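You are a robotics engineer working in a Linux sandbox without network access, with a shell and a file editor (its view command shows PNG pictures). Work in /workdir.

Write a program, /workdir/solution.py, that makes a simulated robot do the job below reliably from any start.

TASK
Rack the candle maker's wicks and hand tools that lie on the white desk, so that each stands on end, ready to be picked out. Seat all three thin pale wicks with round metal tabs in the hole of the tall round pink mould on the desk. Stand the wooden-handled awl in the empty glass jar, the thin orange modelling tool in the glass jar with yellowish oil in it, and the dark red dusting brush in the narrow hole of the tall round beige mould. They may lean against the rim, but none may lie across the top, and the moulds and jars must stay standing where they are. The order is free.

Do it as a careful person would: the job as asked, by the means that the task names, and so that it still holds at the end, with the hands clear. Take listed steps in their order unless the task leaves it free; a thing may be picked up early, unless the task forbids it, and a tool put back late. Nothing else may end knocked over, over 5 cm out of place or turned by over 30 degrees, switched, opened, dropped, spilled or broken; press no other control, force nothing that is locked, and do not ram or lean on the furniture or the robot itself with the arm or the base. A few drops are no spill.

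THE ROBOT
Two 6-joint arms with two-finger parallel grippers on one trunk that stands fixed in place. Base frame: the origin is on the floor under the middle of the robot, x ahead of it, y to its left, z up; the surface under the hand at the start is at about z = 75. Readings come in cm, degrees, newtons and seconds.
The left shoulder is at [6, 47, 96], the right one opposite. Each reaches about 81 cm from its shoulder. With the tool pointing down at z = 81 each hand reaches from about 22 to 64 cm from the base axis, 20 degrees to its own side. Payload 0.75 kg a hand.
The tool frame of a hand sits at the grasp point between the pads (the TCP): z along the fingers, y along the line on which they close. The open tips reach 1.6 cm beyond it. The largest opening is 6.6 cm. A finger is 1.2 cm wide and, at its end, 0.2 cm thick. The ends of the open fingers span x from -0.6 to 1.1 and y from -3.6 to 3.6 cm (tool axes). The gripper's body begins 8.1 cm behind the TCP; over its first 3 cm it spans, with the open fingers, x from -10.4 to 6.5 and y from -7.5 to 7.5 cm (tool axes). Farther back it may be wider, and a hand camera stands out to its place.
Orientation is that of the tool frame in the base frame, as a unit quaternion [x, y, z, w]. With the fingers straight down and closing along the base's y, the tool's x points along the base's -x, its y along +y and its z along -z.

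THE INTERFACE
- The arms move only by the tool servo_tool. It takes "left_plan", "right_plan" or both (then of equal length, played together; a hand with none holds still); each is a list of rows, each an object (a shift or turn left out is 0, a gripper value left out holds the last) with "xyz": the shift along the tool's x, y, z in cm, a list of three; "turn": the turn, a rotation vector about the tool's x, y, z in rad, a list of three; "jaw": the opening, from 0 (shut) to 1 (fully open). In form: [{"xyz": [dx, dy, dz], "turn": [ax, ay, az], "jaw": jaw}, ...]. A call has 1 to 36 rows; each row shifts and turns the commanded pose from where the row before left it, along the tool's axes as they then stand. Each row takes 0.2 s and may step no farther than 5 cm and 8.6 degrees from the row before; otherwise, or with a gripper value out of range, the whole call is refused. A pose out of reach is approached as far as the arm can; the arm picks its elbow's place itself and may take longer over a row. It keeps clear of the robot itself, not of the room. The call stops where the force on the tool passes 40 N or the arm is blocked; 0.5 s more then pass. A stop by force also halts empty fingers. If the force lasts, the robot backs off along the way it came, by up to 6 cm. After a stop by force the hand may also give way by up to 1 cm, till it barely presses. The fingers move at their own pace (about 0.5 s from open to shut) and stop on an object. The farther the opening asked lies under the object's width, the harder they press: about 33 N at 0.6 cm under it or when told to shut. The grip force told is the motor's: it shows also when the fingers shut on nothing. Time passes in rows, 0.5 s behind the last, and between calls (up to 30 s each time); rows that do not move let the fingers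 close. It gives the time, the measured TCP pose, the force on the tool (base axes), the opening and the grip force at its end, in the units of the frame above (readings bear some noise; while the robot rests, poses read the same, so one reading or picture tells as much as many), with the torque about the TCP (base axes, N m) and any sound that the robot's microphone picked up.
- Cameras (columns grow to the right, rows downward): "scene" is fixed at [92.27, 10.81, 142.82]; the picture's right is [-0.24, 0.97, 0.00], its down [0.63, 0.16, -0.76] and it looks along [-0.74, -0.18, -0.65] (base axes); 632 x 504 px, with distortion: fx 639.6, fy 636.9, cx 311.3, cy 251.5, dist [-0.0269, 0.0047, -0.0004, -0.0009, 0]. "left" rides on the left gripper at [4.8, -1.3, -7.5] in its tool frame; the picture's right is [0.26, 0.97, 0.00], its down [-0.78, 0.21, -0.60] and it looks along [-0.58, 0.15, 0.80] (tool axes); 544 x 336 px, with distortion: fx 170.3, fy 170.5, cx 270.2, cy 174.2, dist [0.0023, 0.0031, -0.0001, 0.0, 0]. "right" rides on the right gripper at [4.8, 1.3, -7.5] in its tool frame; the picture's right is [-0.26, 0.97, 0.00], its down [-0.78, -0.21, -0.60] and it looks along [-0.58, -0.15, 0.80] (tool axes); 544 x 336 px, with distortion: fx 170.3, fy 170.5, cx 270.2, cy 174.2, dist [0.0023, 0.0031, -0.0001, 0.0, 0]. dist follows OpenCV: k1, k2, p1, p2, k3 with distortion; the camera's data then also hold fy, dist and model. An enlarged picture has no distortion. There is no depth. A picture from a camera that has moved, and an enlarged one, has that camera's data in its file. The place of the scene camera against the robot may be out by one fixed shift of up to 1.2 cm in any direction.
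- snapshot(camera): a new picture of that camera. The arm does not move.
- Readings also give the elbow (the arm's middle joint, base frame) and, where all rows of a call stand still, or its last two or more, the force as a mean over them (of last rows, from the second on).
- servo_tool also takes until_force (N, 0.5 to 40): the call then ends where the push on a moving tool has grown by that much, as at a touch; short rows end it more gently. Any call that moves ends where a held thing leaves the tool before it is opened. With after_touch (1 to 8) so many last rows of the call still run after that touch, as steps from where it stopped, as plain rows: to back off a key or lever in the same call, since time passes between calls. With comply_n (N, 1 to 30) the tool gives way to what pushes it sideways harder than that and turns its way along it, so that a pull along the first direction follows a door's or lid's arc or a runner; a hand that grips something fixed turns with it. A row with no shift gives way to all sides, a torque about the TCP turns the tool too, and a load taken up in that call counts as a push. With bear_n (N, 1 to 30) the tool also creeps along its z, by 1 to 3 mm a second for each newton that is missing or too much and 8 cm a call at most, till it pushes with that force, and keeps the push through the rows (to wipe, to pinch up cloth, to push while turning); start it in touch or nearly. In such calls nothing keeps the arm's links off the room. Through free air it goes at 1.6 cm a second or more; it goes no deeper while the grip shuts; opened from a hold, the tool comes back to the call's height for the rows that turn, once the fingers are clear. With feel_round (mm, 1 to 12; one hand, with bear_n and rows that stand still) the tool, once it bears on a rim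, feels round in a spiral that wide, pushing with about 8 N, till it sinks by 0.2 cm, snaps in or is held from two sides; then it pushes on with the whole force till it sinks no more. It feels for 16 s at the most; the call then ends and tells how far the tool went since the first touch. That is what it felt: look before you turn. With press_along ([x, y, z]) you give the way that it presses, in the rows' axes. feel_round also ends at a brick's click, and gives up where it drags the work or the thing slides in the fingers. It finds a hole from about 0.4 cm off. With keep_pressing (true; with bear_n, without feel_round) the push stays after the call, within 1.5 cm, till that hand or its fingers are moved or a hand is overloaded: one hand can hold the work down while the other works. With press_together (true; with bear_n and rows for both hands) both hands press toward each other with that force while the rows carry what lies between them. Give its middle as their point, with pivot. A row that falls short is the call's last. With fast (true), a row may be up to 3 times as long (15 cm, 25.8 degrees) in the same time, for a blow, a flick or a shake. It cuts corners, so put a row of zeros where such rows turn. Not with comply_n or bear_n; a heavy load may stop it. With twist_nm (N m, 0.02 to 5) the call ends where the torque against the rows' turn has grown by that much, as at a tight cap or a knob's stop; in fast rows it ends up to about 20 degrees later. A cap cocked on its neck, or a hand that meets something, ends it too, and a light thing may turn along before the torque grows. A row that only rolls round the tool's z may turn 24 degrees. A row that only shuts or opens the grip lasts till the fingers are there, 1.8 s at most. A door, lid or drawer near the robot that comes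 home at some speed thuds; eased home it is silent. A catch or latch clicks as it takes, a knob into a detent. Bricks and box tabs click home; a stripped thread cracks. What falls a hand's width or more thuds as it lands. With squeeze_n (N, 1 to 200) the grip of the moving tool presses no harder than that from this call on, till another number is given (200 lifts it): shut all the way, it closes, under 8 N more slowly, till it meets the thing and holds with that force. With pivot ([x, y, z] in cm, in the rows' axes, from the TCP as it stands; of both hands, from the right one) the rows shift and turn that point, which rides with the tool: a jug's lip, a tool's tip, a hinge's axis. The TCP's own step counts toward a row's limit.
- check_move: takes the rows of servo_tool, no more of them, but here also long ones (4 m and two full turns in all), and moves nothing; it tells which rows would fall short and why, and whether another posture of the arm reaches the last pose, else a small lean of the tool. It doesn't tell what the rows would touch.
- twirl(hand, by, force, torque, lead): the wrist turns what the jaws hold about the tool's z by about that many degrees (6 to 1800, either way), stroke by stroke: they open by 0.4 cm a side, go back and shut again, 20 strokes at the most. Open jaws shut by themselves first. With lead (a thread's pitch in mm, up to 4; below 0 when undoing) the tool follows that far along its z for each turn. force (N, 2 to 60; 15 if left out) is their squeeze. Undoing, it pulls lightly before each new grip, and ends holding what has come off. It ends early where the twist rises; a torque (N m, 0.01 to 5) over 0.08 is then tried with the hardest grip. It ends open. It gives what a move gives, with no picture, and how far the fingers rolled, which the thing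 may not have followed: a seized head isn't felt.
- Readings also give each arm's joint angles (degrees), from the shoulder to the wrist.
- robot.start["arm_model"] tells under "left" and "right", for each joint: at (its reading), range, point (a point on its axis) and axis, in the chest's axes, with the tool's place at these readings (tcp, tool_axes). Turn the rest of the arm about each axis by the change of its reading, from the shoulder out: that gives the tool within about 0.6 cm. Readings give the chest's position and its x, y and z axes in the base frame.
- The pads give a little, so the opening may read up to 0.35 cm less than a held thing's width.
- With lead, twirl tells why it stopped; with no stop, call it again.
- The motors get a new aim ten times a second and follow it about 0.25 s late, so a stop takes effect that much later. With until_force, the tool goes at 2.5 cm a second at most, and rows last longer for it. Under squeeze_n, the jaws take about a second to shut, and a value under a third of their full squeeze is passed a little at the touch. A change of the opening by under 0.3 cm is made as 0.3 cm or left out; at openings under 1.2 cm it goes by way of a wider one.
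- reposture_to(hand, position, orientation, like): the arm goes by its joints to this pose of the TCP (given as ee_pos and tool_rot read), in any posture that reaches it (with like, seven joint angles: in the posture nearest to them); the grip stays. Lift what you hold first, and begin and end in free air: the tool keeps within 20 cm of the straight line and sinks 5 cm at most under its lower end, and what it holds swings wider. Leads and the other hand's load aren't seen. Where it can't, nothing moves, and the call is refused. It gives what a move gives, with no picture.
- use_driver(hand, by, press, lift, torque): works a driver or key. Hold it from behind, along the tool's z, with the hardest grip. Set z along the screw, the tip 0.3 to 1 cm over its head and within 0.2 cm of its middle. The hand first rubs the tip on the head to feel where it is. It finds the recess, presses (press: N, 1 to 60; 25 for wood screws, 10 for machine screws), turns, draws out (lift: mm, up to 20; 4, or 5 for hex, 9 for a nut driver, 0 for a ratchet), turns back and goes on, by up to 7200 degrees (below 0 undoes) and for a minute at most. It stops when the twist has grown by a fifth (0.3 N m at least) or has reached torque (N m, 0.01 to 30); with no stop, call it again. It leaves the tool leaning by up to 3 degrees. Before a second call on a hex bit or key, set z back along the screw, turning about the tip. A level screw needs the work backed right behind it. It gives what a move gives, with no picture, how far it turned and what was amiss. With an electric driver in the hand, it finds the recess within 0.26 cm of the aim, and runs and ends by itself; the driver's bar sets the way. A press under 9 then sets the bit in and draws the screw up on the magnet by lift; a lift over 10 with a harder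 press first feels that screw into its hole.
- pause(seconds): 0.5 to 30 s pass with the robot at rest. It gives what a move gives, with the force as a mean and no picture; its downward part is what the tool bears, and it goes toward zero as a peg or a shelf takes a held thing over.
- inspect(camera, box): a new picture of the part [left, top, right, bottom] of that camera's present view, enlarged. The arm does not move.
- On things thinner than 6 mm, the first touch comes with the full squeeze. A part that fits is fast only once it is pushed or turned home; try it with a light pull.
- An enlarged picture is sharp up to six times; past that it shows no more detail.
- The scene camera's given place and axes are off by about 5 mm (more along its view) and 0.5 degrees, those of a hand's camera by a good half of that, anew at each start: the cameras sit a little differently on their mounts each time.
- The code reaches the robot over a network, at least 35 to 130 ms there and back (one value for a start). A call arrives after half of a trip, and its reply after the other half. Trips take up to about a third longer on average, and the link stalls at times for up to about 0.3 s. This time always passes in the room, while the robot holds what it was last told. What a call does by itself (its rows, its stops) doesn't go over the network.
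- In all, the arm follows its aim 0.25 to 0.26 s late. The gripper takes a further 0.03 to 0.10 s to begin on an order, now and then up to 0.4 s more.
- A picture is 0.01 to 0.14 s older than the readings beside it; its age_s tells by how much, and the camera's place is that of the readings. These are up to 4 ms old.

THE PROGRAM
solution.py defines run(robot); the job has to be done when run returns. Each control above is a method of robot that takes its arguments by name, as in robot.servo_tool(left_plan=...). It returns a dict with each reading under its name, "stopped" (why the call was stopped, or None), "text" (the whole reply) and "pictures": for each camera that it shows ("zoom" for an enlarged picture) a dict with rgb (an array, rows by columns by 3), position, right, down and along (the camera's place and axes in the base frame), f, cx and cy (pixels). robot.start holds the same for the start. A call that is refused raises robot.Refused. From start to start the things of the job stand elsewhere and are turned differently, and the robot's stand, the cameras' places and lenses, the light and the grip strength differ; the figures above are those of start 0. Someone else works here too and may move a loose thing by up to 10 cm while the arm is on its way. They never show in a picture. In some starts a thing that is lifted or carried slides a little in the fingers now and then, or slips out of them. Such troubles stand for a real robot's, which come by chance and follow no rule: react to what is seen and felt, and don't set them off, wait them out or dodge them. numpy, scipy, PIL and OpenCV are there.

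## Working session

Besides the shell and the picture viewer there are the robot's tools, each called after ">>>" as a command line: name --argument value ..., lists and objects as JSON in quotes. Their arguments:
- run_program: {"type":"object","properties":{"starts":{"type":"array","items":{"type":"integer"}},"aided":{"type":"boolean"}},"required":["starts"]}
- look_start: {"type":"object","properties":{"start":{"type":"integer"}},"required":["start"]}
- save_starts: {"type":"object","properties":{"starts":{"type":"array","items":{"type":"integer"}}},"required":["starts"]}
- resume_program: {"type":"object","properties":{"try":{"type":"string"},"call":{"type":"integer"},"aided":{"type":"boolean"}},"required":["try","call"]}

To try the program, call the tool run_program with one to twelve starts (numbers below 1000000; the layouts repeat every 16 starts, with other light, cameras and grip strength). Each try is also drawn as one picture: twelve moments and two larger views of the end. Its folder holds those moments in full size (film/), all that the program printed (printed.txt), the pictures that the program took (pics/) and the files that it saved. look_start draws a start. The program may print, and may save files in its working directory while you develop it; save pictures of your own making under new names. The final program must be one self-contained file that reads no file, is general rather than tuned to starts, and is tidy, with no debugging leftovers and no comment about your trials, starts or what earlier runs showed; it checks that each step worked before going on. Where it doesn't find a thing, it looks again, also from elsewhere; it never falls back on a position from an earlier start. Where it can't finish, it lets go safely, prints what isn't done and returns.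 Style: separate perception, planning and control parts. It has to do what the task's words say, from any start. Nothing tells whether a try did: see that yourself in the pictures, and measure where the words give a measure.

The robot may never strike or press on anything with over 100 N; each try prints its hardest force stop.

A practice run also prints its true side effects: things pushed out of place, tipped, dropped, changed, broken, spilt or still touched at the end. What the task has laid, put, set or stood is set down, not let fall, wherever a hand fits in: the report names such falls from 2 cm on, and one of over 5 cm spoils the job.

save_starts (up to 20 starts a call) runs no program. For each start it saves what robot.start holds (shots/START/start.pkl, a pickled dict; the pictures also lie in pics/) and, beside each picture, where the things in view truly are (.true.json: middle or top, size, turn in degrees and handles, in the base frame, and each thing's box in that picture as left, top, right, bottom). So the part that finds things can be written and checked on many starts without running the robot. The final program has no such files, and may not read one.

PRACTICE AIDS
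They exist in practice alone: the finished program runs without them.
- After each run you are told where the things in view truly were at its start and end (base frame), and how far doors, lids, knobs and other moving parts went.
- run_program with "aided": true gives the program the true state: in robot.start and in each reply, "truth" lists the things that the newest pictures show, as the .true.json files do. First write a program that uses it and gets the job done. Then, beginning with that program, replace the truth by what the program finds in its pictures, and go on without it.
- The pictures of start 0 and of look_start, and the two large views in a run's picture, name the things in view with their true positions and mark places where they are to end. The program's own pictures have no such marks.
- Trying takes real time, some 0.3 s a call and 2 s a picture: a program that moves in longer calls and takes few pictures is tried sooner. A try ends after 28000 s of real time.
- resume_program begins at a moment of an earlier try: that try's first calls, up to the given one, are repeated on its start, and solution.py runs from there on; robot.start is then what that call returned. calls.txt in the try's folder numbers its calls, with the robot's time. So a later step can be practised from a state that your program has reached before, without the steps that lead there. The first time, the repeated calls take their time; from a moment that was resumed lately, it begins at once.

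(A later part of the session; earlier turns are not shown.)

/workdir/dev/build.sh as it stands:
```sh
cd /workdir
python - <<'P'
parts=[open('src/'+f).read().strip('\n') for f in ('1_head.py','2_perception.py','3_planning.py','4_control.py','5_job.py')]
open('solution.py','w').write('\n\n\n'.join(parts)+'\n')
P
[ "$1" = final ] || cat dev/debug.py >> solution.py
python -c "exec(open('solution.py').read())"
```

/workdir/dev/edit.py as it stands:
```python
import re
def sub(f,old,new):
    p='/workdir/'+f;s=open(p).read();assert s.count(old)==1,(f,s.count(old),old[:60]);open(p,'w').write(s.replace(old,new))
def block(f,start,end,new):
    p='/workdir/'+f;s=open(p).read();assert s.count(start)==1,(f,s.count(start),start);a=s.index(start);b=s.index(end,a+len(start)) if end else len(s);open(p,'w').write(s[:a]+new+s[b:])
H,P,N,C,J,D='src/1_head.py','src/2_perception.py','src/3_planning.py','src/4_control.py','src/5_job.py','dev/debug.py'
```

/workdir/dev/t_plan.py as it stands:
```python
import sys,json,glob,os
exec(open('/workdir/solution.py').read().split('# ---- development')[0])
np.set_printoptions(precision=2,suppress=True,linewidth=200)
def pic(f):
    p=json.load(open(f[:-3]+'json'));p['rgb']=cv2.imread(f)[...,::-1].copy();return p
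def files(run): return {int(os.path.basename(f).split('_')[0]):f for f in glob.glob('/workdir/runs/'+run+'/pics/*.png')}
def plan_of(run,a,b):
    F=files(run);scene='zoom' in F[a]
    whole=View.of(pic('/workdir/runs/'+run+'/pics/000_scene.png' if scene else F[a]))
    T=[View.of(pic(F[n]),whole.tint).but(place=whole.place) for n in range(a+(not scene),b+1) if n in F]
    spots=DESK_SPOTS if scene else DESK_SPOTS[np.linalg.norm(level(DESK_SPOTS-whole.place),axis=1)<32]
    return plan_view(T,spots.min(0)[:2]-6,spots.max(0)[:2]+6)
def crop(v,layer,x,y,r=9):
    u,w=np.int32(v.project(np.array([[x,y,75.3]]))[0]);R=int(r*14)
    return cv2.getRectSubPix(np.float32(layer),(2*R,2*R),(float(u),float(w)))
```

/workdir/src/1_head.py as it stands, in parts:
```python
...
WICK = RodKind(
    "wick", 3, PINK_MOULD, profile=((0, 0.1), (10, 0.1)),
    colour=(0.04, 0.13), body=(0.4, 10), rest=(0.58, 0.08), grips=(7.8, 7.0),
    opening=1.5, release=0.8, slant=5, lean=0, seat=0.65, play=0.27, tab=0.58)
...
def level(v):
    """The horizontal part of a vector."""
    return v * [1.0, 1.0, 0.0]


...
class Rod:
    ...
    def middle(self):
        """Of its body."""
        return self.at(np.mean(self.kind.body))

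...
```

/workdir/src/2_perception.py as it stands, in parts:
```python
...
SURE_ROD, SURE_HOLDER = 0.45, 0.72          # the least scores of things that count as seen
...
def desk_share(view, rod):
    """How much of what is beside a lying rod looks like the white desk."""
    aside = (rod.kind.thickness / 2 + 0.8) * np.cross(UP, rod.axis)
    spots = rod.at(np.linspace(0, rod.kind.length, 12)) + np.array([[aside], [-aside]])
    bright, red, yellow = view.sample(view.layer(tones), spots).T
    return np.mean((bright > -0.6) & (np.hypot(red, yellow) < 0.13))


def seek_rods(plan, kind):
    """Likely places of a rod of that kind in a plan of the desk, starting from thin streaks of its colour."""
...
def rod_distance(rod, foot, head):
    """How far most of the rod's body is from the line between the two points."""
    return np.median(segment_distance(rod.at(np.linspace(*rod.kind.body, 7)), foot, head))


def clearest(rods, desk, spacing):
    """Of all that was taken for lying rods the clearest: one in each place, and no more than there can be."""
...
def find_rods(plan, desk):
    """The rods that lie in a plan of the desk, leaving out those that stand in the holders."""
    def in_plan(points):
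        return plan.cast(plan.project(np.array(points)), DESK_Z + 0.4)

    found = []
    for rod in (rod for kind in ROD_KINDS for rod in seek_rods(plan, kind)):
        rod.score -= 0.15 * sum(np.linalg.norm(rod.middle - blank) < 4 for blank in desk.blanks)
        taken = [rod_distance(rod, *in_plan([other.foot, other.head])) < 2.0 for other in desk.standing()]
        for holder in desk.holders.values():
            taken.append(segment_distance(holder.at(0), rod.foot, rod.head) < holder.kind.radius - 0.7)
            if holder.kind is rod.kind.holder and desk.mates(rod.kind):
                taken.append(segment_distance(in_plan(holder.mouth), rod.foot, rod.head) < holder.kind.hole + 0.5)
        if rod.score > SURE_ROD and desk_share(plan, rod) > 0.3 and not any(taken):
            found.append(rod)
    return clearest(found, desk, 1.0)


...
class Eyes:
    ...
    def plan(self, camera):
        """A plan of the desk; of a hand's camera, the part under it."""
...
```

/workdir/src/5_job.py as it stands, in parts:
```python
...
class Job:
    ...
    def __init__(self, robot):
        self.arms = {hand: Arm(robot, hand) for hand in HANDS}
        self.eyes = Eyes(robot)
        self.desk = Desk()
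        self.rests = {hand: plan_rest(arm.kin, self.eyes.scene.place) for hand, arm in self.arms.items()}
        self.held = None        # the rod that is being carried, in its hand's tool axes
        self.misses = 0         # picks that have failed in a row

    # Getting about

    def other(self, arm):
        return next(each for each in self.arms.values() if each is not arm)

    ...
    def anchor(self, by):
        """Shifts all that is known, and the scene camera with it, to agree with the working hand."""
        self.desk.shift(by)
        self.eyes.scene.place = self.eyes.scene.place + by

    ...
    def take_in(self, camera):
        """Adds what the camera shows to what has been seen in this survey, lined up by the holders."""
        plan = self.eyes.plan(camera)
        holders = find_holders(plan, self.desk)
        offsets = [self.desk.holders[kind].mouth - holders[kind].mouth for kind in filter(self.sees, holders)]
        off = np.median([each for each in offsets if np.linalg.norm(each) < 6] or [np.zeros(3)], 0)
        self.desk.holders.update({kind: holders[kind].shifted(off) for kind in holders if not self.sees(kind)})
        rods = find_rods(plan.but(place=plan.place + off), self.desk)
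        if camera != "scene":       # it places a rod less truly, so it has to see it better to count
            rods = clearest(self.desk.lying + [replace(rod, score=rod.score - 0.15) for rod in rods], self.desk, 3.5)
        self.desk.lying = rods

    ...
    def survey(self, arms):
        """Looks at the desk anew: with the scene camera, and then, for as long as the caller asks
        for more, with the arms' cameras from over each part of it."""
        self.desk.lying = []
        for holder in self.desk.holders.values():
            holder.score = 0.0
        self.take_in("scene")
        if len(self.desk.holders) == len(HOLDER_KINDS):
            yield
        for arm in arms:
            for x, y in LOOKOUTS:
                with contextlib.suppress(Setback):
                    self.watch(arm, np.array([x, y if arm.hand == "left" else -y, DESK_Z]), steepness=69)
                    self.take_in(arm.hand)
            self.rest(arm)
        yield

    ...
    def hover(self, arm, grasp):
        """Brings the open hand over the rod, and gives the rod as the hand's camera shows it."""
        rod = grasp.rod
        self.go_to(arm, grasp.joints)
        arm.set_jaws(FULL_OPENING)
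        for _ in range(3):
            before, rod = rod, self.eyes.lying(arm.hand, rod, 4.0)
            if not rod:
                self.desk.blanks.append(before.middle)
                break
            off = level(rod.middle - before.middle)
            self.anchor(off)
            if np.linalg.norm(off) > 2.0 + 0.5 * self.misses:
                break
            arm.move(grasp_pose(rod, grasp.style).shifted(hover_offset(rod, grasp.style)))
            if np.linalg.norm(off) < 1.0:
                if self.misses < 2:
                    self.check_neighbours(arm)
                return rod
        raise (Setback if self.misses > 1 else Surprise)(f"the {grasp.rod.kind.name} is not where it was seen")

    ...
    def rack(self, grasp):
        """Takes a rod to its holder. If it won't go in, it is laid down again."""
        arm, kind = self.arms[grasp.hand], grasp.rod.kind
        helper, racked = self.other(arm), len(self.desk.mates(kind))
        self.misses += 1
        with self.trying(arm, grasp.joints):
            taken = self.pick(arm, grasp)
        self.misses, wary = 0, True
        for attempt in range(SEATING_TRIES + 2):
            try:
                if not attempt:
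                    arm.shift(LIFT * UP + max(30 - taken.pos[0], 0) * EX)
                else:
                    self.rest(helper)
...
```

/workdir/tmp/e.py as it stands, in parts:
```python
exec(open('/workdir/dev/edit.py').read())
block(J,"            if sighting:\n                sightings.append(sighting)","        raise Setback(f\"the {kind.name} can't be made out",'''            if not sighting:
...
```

```bash
cd /workdir && python - <<'E'
exec(open('/workdir/dev/edit.py').read())
sub(P,'''"""The rods that lie in a plan of the desk, leaving out those that stand in the holders."""''',
'''"""The rods that lie in a plan of the desk. What may be one that stands in a holder is left out,
    unless a rod is known to lie just there."""''')
sub(P,"""        if rod.score > SURE_ROD and desk_share(plan, rod) > 0.3 and not any(taken):
""","""        known = any(other.kind is rod.kind and rod_distance(rod, other.foot, other.head) < 0.2 for other in desk.lying)
        if rod.score > SURE_ROD and desk_share(plan, rod) > 0.3 and (known or not any(taken)):
""")
sub(J,"""        self.desk.lying = []
""","")
sub(J,"""        if camera != "scene":       # it places a rod less truly, so it has to see it better to count
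            rods = clearest(self.desk.lying + [replace(rod, score=rod.score - 0.15) for rod in rods], self.desk, 3.5)
""","""        if camera != "scene":       # it places a rod less truly, above all one that lies far aside
            for rod in rods:
                rod.score -= 0.12 + (np.linalg.norm(level(rod.middle - plan.place)) / 50) ** 2
            rods = clearest(self.desk.lying + rods, self.desk, 3.5)
""")
sub(J,"""        self.misses = 0         # picks that have failed in a row
""","""        self.misses = 0         # picks that have failed in a row
        self.trusted = self.eyes.scene.place        # where the scene camera was anchored before them
""")
sub(J,"""                self.desk.blanks.append(before.middle)
""","""                self.desk.blanks.append(before.middle)
                self.anchor(self.trusted - self.eyes.scene.place)
""")
sub(J,"""        self.misses += 1
""","""        if not self.misses:
            self.trusted = self.eyes.scene.place
        self.misses += 1
""")
E
sh dev/build.sh
cat > tmp/x.py <<'E'
exec(open('/workdir/dev/t_plan.py').read())
for a,b in((213,222),(226,238),(242,253),(258,268),(274,285),(289,300),(304,315),(319,330)):
    v=plan_of('081_start829',a,b);print(a,v.place,end=' ')
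    for r in seek_rods(v,WICK):
        if r.score>.45: d=np.linalg.norm(level(r.middle-v.place));print('| %.2f -> %.2f'%(r.score,r.score-.12-(d/50)**2),r.middle[:2].round(1),end=' ')
    print()
a=seek_rods(plan_of('081_start829',5,15),WICK)[3];b=seek_rods(plan_of('081_start829',199,208),WICK)
print([round(rod_distance(x,a.foot,a.head),2) for x in b])
E
python tmp/x.py; python - <<'E'
import glob,re,numpy as np
# first close look of each pick: how far off, and how often blank
O=[]
for f in sorted(glob.glob('/workdir/runs/0[6-8]*/out.txt')):
    cur=None
    for l in open(f):
        if ' RACK ' in l: cur=l.split('RACK ')[1][:3]
        m=re.search(r'close (\S+) \[(.*?)\]',l)
        if m and cur: O.append((round(float(np.linalg.norm(np.array(m.group(2).split(),float))),1),float(m.group(1)),cur,f.split('/')[-2]));cur=None
O.sort();print(len(O));print(*O[-22:],sep='\n')
E
```

```text
213 [ 26.32  36.51 102.91] | 0.61 -> 0.38 [26.6 20.1] 
226 [ 41.28  26.66 102.82] 
242 [ 28.15  19.13 102.17] | 0.92 -> 0.59 [50.4 22.1] | 0.92 -> 0.62 [49.2 22.7] | 0.70 -> 0.58 [27.4 19.7] 
258 [ 37.34   8.5  100.98] 
274 [ 26.79 -39.2  103.1 ] 
289 [ 41.27 -26.74 103.13] 
304 [ 28.34 -19.31 102.14] 
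319 [ 37.53  -8.51 101.35] | 0.75 -> 0.37 [27.  14.6] 
[np.float64(1.85), np.float64(32.92), np.float64(0.09), np.float64(35.5), np.float64(41.27), np.float64(35.89), np.float64(40.38)]
339
(2.7, 0.61, 'wic', '066_start736')
(2.7, 1.03, 'bru', '065_start301')
(2.7, 1.04, 'mod', '066_start741')
(2.8, 1.04, 'bru', '065_start301')
(2.8, 1.05, 'bru', '066_start735')
(2.9, 0.52, 'wic', '065_start726')
(2.9, 0.7, 'wic', '071_start751')
(3.0, 0.7, 'wic', '066_start735')
(3.0, 1.01, 'bru', '066_start733')
(3.0, 1.06, 'bru', '061_start301')
(3.1, 0.99, 'bru', '082_start861')
(3.1, 1.01, 'bru', '071_start742')
(3.1, 1.02, 'bru', '071_start733')
(3.2, 0.72, 'wic', '066_start735')
(3.2, 0.85, 'wic', '066_start733')
(3.4, 0.8, 'wic', '065_start713')
(3.4, 0.99, 'mod', '066_start735')
(3.5, 0.8, 'wic', '061_start713')
(3.8, 0.82, 'wic', '061_start301')
(4.7, 0.07, 'wic', '082_start829')
(5.5, 0.23, 'mod', '082_start829')
(5.6, 0.46, 'wic', '082_start829')
```

```bash
cd /workdir && sh dev/build.sh final && wc -l solution.py && awk 'length>120' solution.py | wc -l && python -m pyflakes solution.py; sed -n 1,330p solution.py
```

```text
1789 solution.py
0
"""Racks a candle maker's wicks and hand tools: each is stood on end in its mould or jar.

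Every loose thing is treated as a rod. One hand pinches it off the desk under the eye of its own
camera and turns it upright; the scene camera and the other hand's camera then measure where its
foot is against the mouth of its holder, and it is lowered to the holder's floor and let go.

Parts: things and geometry, perception, planning, control, and the job that ties them together.
Lengths are in cm and in the base frame, angles in radians unless they say otherwise.
"""
import contextlib
import copy
import itertools
from dataclasses import dataclass, field, replace
from typing import NamedTuple

import cv2
import numpy as np
from scipy.spatial.transform import Rotation

# ======================================================================================
# Things and geometry
# ======================================================================================

DEG = np.pi / 180
EX, EY, UP = np.eye(3)
DESK_Z = 75.0
WORK_X, WORK_Y = (19.0, 66.0), (-56.0, 50.0)      # the part of the desk that the hands reach
HANDS = ("left", "right")


@dataclass(frozen=True)
class HolderKind:
    """A round mould or jar. Heights count from the desk."""
    name: str
    radius: float
    height: float
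    hole: float             # radius
    floor: float            # to which a rod is lowered
    colour: tuple           # redness and yellowness against the white desk; of a jar, its content's
    glass: bool = False


@dataclass(frozen=True)
class RodKind:
    """A long thing. Distances count from its foot, the end that goes into the holder."""
    name: str
    count: int
    holder: HolderKind
    profile: tuple          # (distance, radius) from foot to head
    colour: tuple
    body: tuple             # the stretch that has that colour
    rest: tuple             # height of foot and head over the desk where it lies
    grips: tuple            # where it may be held, the best first
    opening: float          # of the jaws as they go round it
    release: float          # the same as they let go
    slant: float            # liked best between the fingers and the square to the rod, degrees
    lean: float             # with which it is set down, degrees
    seat: float             # of its foot from the holder's middle, the way that it leans
    play: float             # the doubt about its foot's place that the hole leaves room for
    tab: float = 0.0        # radius of the disc at its foot
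    nudge: float = 0.0      # opening to which the jaws come back once, to free a foot that hangs on the wall
    reversible: bool = False
    top_heavy: bool = False     # its foot jumps up the wall if it swings freely against the rim

    @property
    def length(self):
        return self.profile[-1][0]

    @property
    def thickness(self):
        return 2 * self.radius(self.grips[0])

    def radius(self, distance):
        return np.interp(distance, *zip(*self.profile))


PINK_MOULD = HolderKind("pink mould", radius=3.4, height=6.0, hole=2.0, floor=2.1, colour=(0.88, -0.37))
BEIGE_MOULD = HolderKind("beige mould", radius=3.5, height=6.0, hole=1.5, floor=3.4, colour=(0.04, 0.1))
EMPTY_JAR = HolderKind("empty jar", radius=3.1, height=6.8, hole=2.85, floor=0.9, colour=(), glass=True)
OIL_JAR = replace(EMPTY_JAR, name="jar with oil", colour=(0.1, 0.36))
HOLDER_KINDS = (PINK_MOULD, BEIGE_MOULD, OIL_JAR, EMPTY_JAR)

WICK = RodKind(
    "wick", 3, PINK_MOULD, profile=((0, 0.1), (10, 0.1)),
    colour=(0.04, 0.13), body=(0.4, 10), rest=(0.58, 0.08), grips=(7.8, 7.0),
    opening=1.5, release=0.8, slant=5, lean=0, seat=0.65, play=0.27, tab=0.58)
MODELLING_TOOL = RodKind(
    "modelling tool", 1, OIL_JAR,
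    profile=((0, 0.05), (1.2, 0.35), (2.6, 0.17), (3.3, 0.17), (3.35, 0.28), (5, 0.45),
             (12.2, 0.45), (13.85, 0.28), (13.9, 0.17), (14.6, 0.17), (16, 0.35), (17.2, 0.05)),
    colour=(0.37, 0.88), body=(3.35, 13.85), rest=(0.45, 0.45), grips=(10.2, 9.4, 11.0),
    opening=2.4, release=5.0, slant=20, lean=27, seat=-1.6, play=0.7, reversible=True)
AWL = RodKind(
    "awl", 1, EMPTY_JAR,
    profile=((0, 0.03), (5.1, 0.12), (5.15, 0.35), (5.95, 0.37), (6, 0.45), (9, 0.72), (13, 0.8),
             (13.8, 0.45)),
    colour=(0.27, 0.49), body=(6, 13.8), rest=(0.65, 0.8), grips=(10.6, 11.6, 9.6),
    opening=3.2, release=5.2, slant=20, lean=29, seat=-1.9, play=0.8, nudge=2.9, top_heavy=True)
BRUSH = RodKind(
    "brush", 1, BEIGE_MOULD,
    profile=((0, 0.27), (8, 0.53), (11.5, 0.48), (13.6, 0.55), (14.8, 0.68), (16.2, 0.2)),
    colour=(0.56, -0.05), body=(0, 11.5), rest=(0.45, 0.68), grips=(8.6, 9.8, 7.4, 11),
    opening=2.6, release=5.6, slant=20, lean=23, seat=-0.7, play=0.35, top_heavy=True)
ROD_KINDS = (WICK, MODELLING_TOOL, AWL, BRUSH)


def unit(v):
    return v / np.maximum(np.linalg.norm(v, axis=-1, keepdims=True), 1e-9)


def level(v):
    """The horizontal part of a vector."""
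    return v * [1.0, 1.0, 0.0]


def heading(azimuth, elevation=0.0):
    azimuth, elevation = np.broadcast_arrays(azimuth, elevation)
    flat = np.cos(elevation)
    return np.stack([flat * np.cos(azimuth), flat * np.sin(azimuth), np.sin(elevation)], -1)


def turn(axis, angle):
    """Rotation matrices about unit axes."""
    return Rotation.from_rotvec(np.asarray(angle)[..., None] * axis).as_matrix()


def turn_between(a, b):
    """The least rotation that takes the unit vector a to b."""
    normal = np.cross(a, b)
    return turn(unit(normal), np.arctan2(np.linalg.norm(normal, axis=-1), np.sum(a * b, -1)))


def segment_distance(points, a, b):
    share = np.clip(np.sum((points - a) * (b - a), -1) / np.sum((b - a) ** 2, -1), 0, 1)
    return np.linalg.norm(points - a - share[..., None] * (b - a), axis=-1)


def combinations(*choices):
    """One array for each list of choices; together they run through all combinations."""
    return np.array(np.meshgrid(*choices, indexing="ij"), float).reshape(len(choices), -1)


class Pose(NamedTuple):
    """Place and axes of a hand's tool frame; it may also hold a whole batch of them."""
    pos: np.ndarray
    rot: np.ndarray

    def shifted(self, by):
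        return Pose(self.pos + by, self.rot)

    def pick(self, index):
        return Pose(self.pos[index], self.rot[index])


@dataclass(eq=False)
class Rod:
    """A long thing in space; it may also hold a whole batch of places for it."""
    kind: RodKind
    foot: np.ndarray
    axis: np.ndarray
    score: float = 0.0

    def at(self, distance):
        if np.ndim(distance):
            return self.foot[..., None, :] + distance[:, None] * self.axis[..., None, :]
        return self.foot + distance * self.axis

    @property
    def head(self):
        return self.at(self.kind.length)

    @property
    def middle(self):
        """Of its body."""
        return self.at(np.mean(self.kind.body))

    def shifted(self, by):
        return replace(self, foot=self.foot + by)

    def reversed(self):
        return replace(self, foot=self.head, axis=-self.axis)

    def in_tool(self, pose):
        return Rod(self.kind, (self.foot - pose.pos) @ pose.rot, self.axis @ pose.rot)

    def in_base(self, pose):
        return Rod(self.kind, pose.pos + pose.rot @ self.foot, pose.rot @ self.axis)


def lying_rod(kind, middle, direction):
    """The rod as it rests on the desk, with its head that way from the middle of its body."""
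    along = unit(level(direction))
    foot = level(middle) - np.mean(kind.body) * along + (DESK_Z + kind.rest[0]) * UP
    return Rod(kind, foot, unit(kind.length * along + (kind.rest[1] - kind.rest[0]) * UP))


@dataclass(eq=False)
class Holder:
    """A mould or jar in its place. Its score is 0 while it is only remembered, not seen."""
    kind: HolderKind
    mouth: np.ndarray
    score: float = 0.0
    axis: np.ndarray = field(default_factory=UP.copy)

    def at(self, height):
        return self.mouth + np.multiply.outer(np.subtract(height, self.kind.height), UP)

    def shifted(self, by):
        return replace(self, mouth=self.mouth + by)


@dataclass
class Desk:
    """What is known of the things. Racked rods are kept relative to their holder's mouth."""
    holders: dict = field(default_factory=dict)
    lying: list = field(default_factory=list)
    racked: list = field(default_factory=list)
    blanks: list = field(default_factory=list)      # places where a close look found no rod
    nooks: list = field(default_factory=list)       # places where no hand could get at a rod

    def standing(self):
        return [rod.shifted(self.holders[rod.kind.holder].mouth) for rod in self.racked
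                if rod.kind.holder in self.holders]

    def mates(self, kind):
        return [rod for rod in self.racked if rod.kind is kind]

    def missing(self, kind):
        return kind.count - len(self.mates(kind))

    def tally(self, kind, rods):
        """How many of the lying rods count as that kind. One in a nook can't be checked, so it doesn't."""
        return sum(all(np.linalg.norm(rod.middle - nook) > 4 for nook in self.nooks)
                   for rod in rods if rod.kind is kind)

    def wanted(self):
        """The kinds of rods that aren't all racked yet."""
        return list(filter(self.missing, ROD_KINDS))

    def shift(self, by):
        for holder in self.holders.values():
            holder.mouth = holder.mouth + by
        for rod in self.lying:
            rod.foot = rod.foot + by


class Setback(Exception):
    """A step did not work out; the job takes a new look at the desk and tries again."""


class Refusal(Setback):
    """The robot turned a call down, and nothing has moved."""


class Surprise(Setback):
    """A thing is not where it was seen, which is no fault of the way the arm came to it."""


# ======================================================================================
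# Perception
# ======================================================================================

PLAN_DETAIL = 14.0          # pixels per cm in a plan of the desk
SURE_ROD, SURE_HOLDER = 0.45, 0.72          # the least scores of things that count as seen
CLEAR_ROD = 0.7             # the same for a lying rod of a kind that was thought to be racked
DESK_SPOTS = combinations(np.arange(*WORK_X, 1.5), np.arange(*WORK_Y, 1.5), (DESK_Z,)).T


def ramp(value, zero, one):
    return np.clip((value - zero) / (one - zero), 0, 1)


def blurred(layer, sigma):
    return cv2.GaussianBlur(layer, (0, 0), sigma) if sigma else layer


class View:
    """A picture, the pinhole camera that took it, and the layers that things are sought in.

    Tint is the logarithm of the white desk's colour. Where the picture shows nothing, it is black."""

    def __init__(self, rgb, place, matrix, tint):
        self.rgb, self.place, self.matrix, self.tint = rgb, place, matrix, tint
        self.blur = 0.0
        self.free = np.ones(rgb.shape[:2], np.float32)      # 0 where the picture is accounted for
        self._layers = {}

    @classmethod
    def of(cls, picture, tint=None):
        lens = np.array([[picture["f"], 0, picture["cx"]], [0, picture["f"], picture["cy"]], [0, 0, 1]])
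        axes = np.array([picture["right"], picture["down"], picture["along"]])
        view = cls(np.asarray(picture["rgb"], np.float32), np.array(picture["position"], float), lens @ axes, tint)
        if tint is None:
            colours = np.log(view.sample(view.rgb, DESK_SPOTS[None])[0] + 8)
            whiteness = colours.min(1)
            view.tint = np.median(colours[whiteness > np.sort(whiteness)[-20] - 0.4], 0)
        return view

    def but(self, **changes):
        """The same picture with another camera, blur or mask."""
        view = copy.copy(self)
        vars(view).update(changes)
        return view

    def without(self, rods):
        """The same picture with the rods masked, so that they are not taken for others."""
        free = self.free.copy()
        for rod in rods:
            side = (rod.kind.thickness / 2 + 0.15) * unit(np.cross(rod.axis, rod.foot - self.place))
            head = rod.head + 0.5 * rod.axis
            corners = np.array([rod.foot - side, rod.foot + side, head + side, head - side])
            cv2.fillConvexPoly(free, np.int32(self.project(corners).round()), 0.0)
        return self.but(free=free)

    @property
    def size(self):
        return np.array(self.rgb.shape[1::-1])

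    def project(self, points):
        rays = (points - self.place).reshape(-1, 3) @ self.matrix.T
        return (rays[:, :2] / np.maximum(rays[:, 2:], 0.5)).reshape(*points.shape[:-1], 2)

    def cast(self, pixels, z):
        """Where the rays through the pixels reach the height z."""
        rays = np.insert(np.asarray(pixels, float), 2, 1, axis=-1) @ np.linalg.inv(self.matrix).T
        return self.place + rays * (z - self.place[2]) / rays[..., 2:]

    def sample(self, layer, points):
        pixels = self.project(points).astype(np.float32).reshape(len(points), -1, 2)
        return cv2.remap(layer, pixels, None, cv2.INTER_LINEAR).reshape(points.shape[:-1] + layer.shape[2:])
python3.13: No module named pyflakes
```

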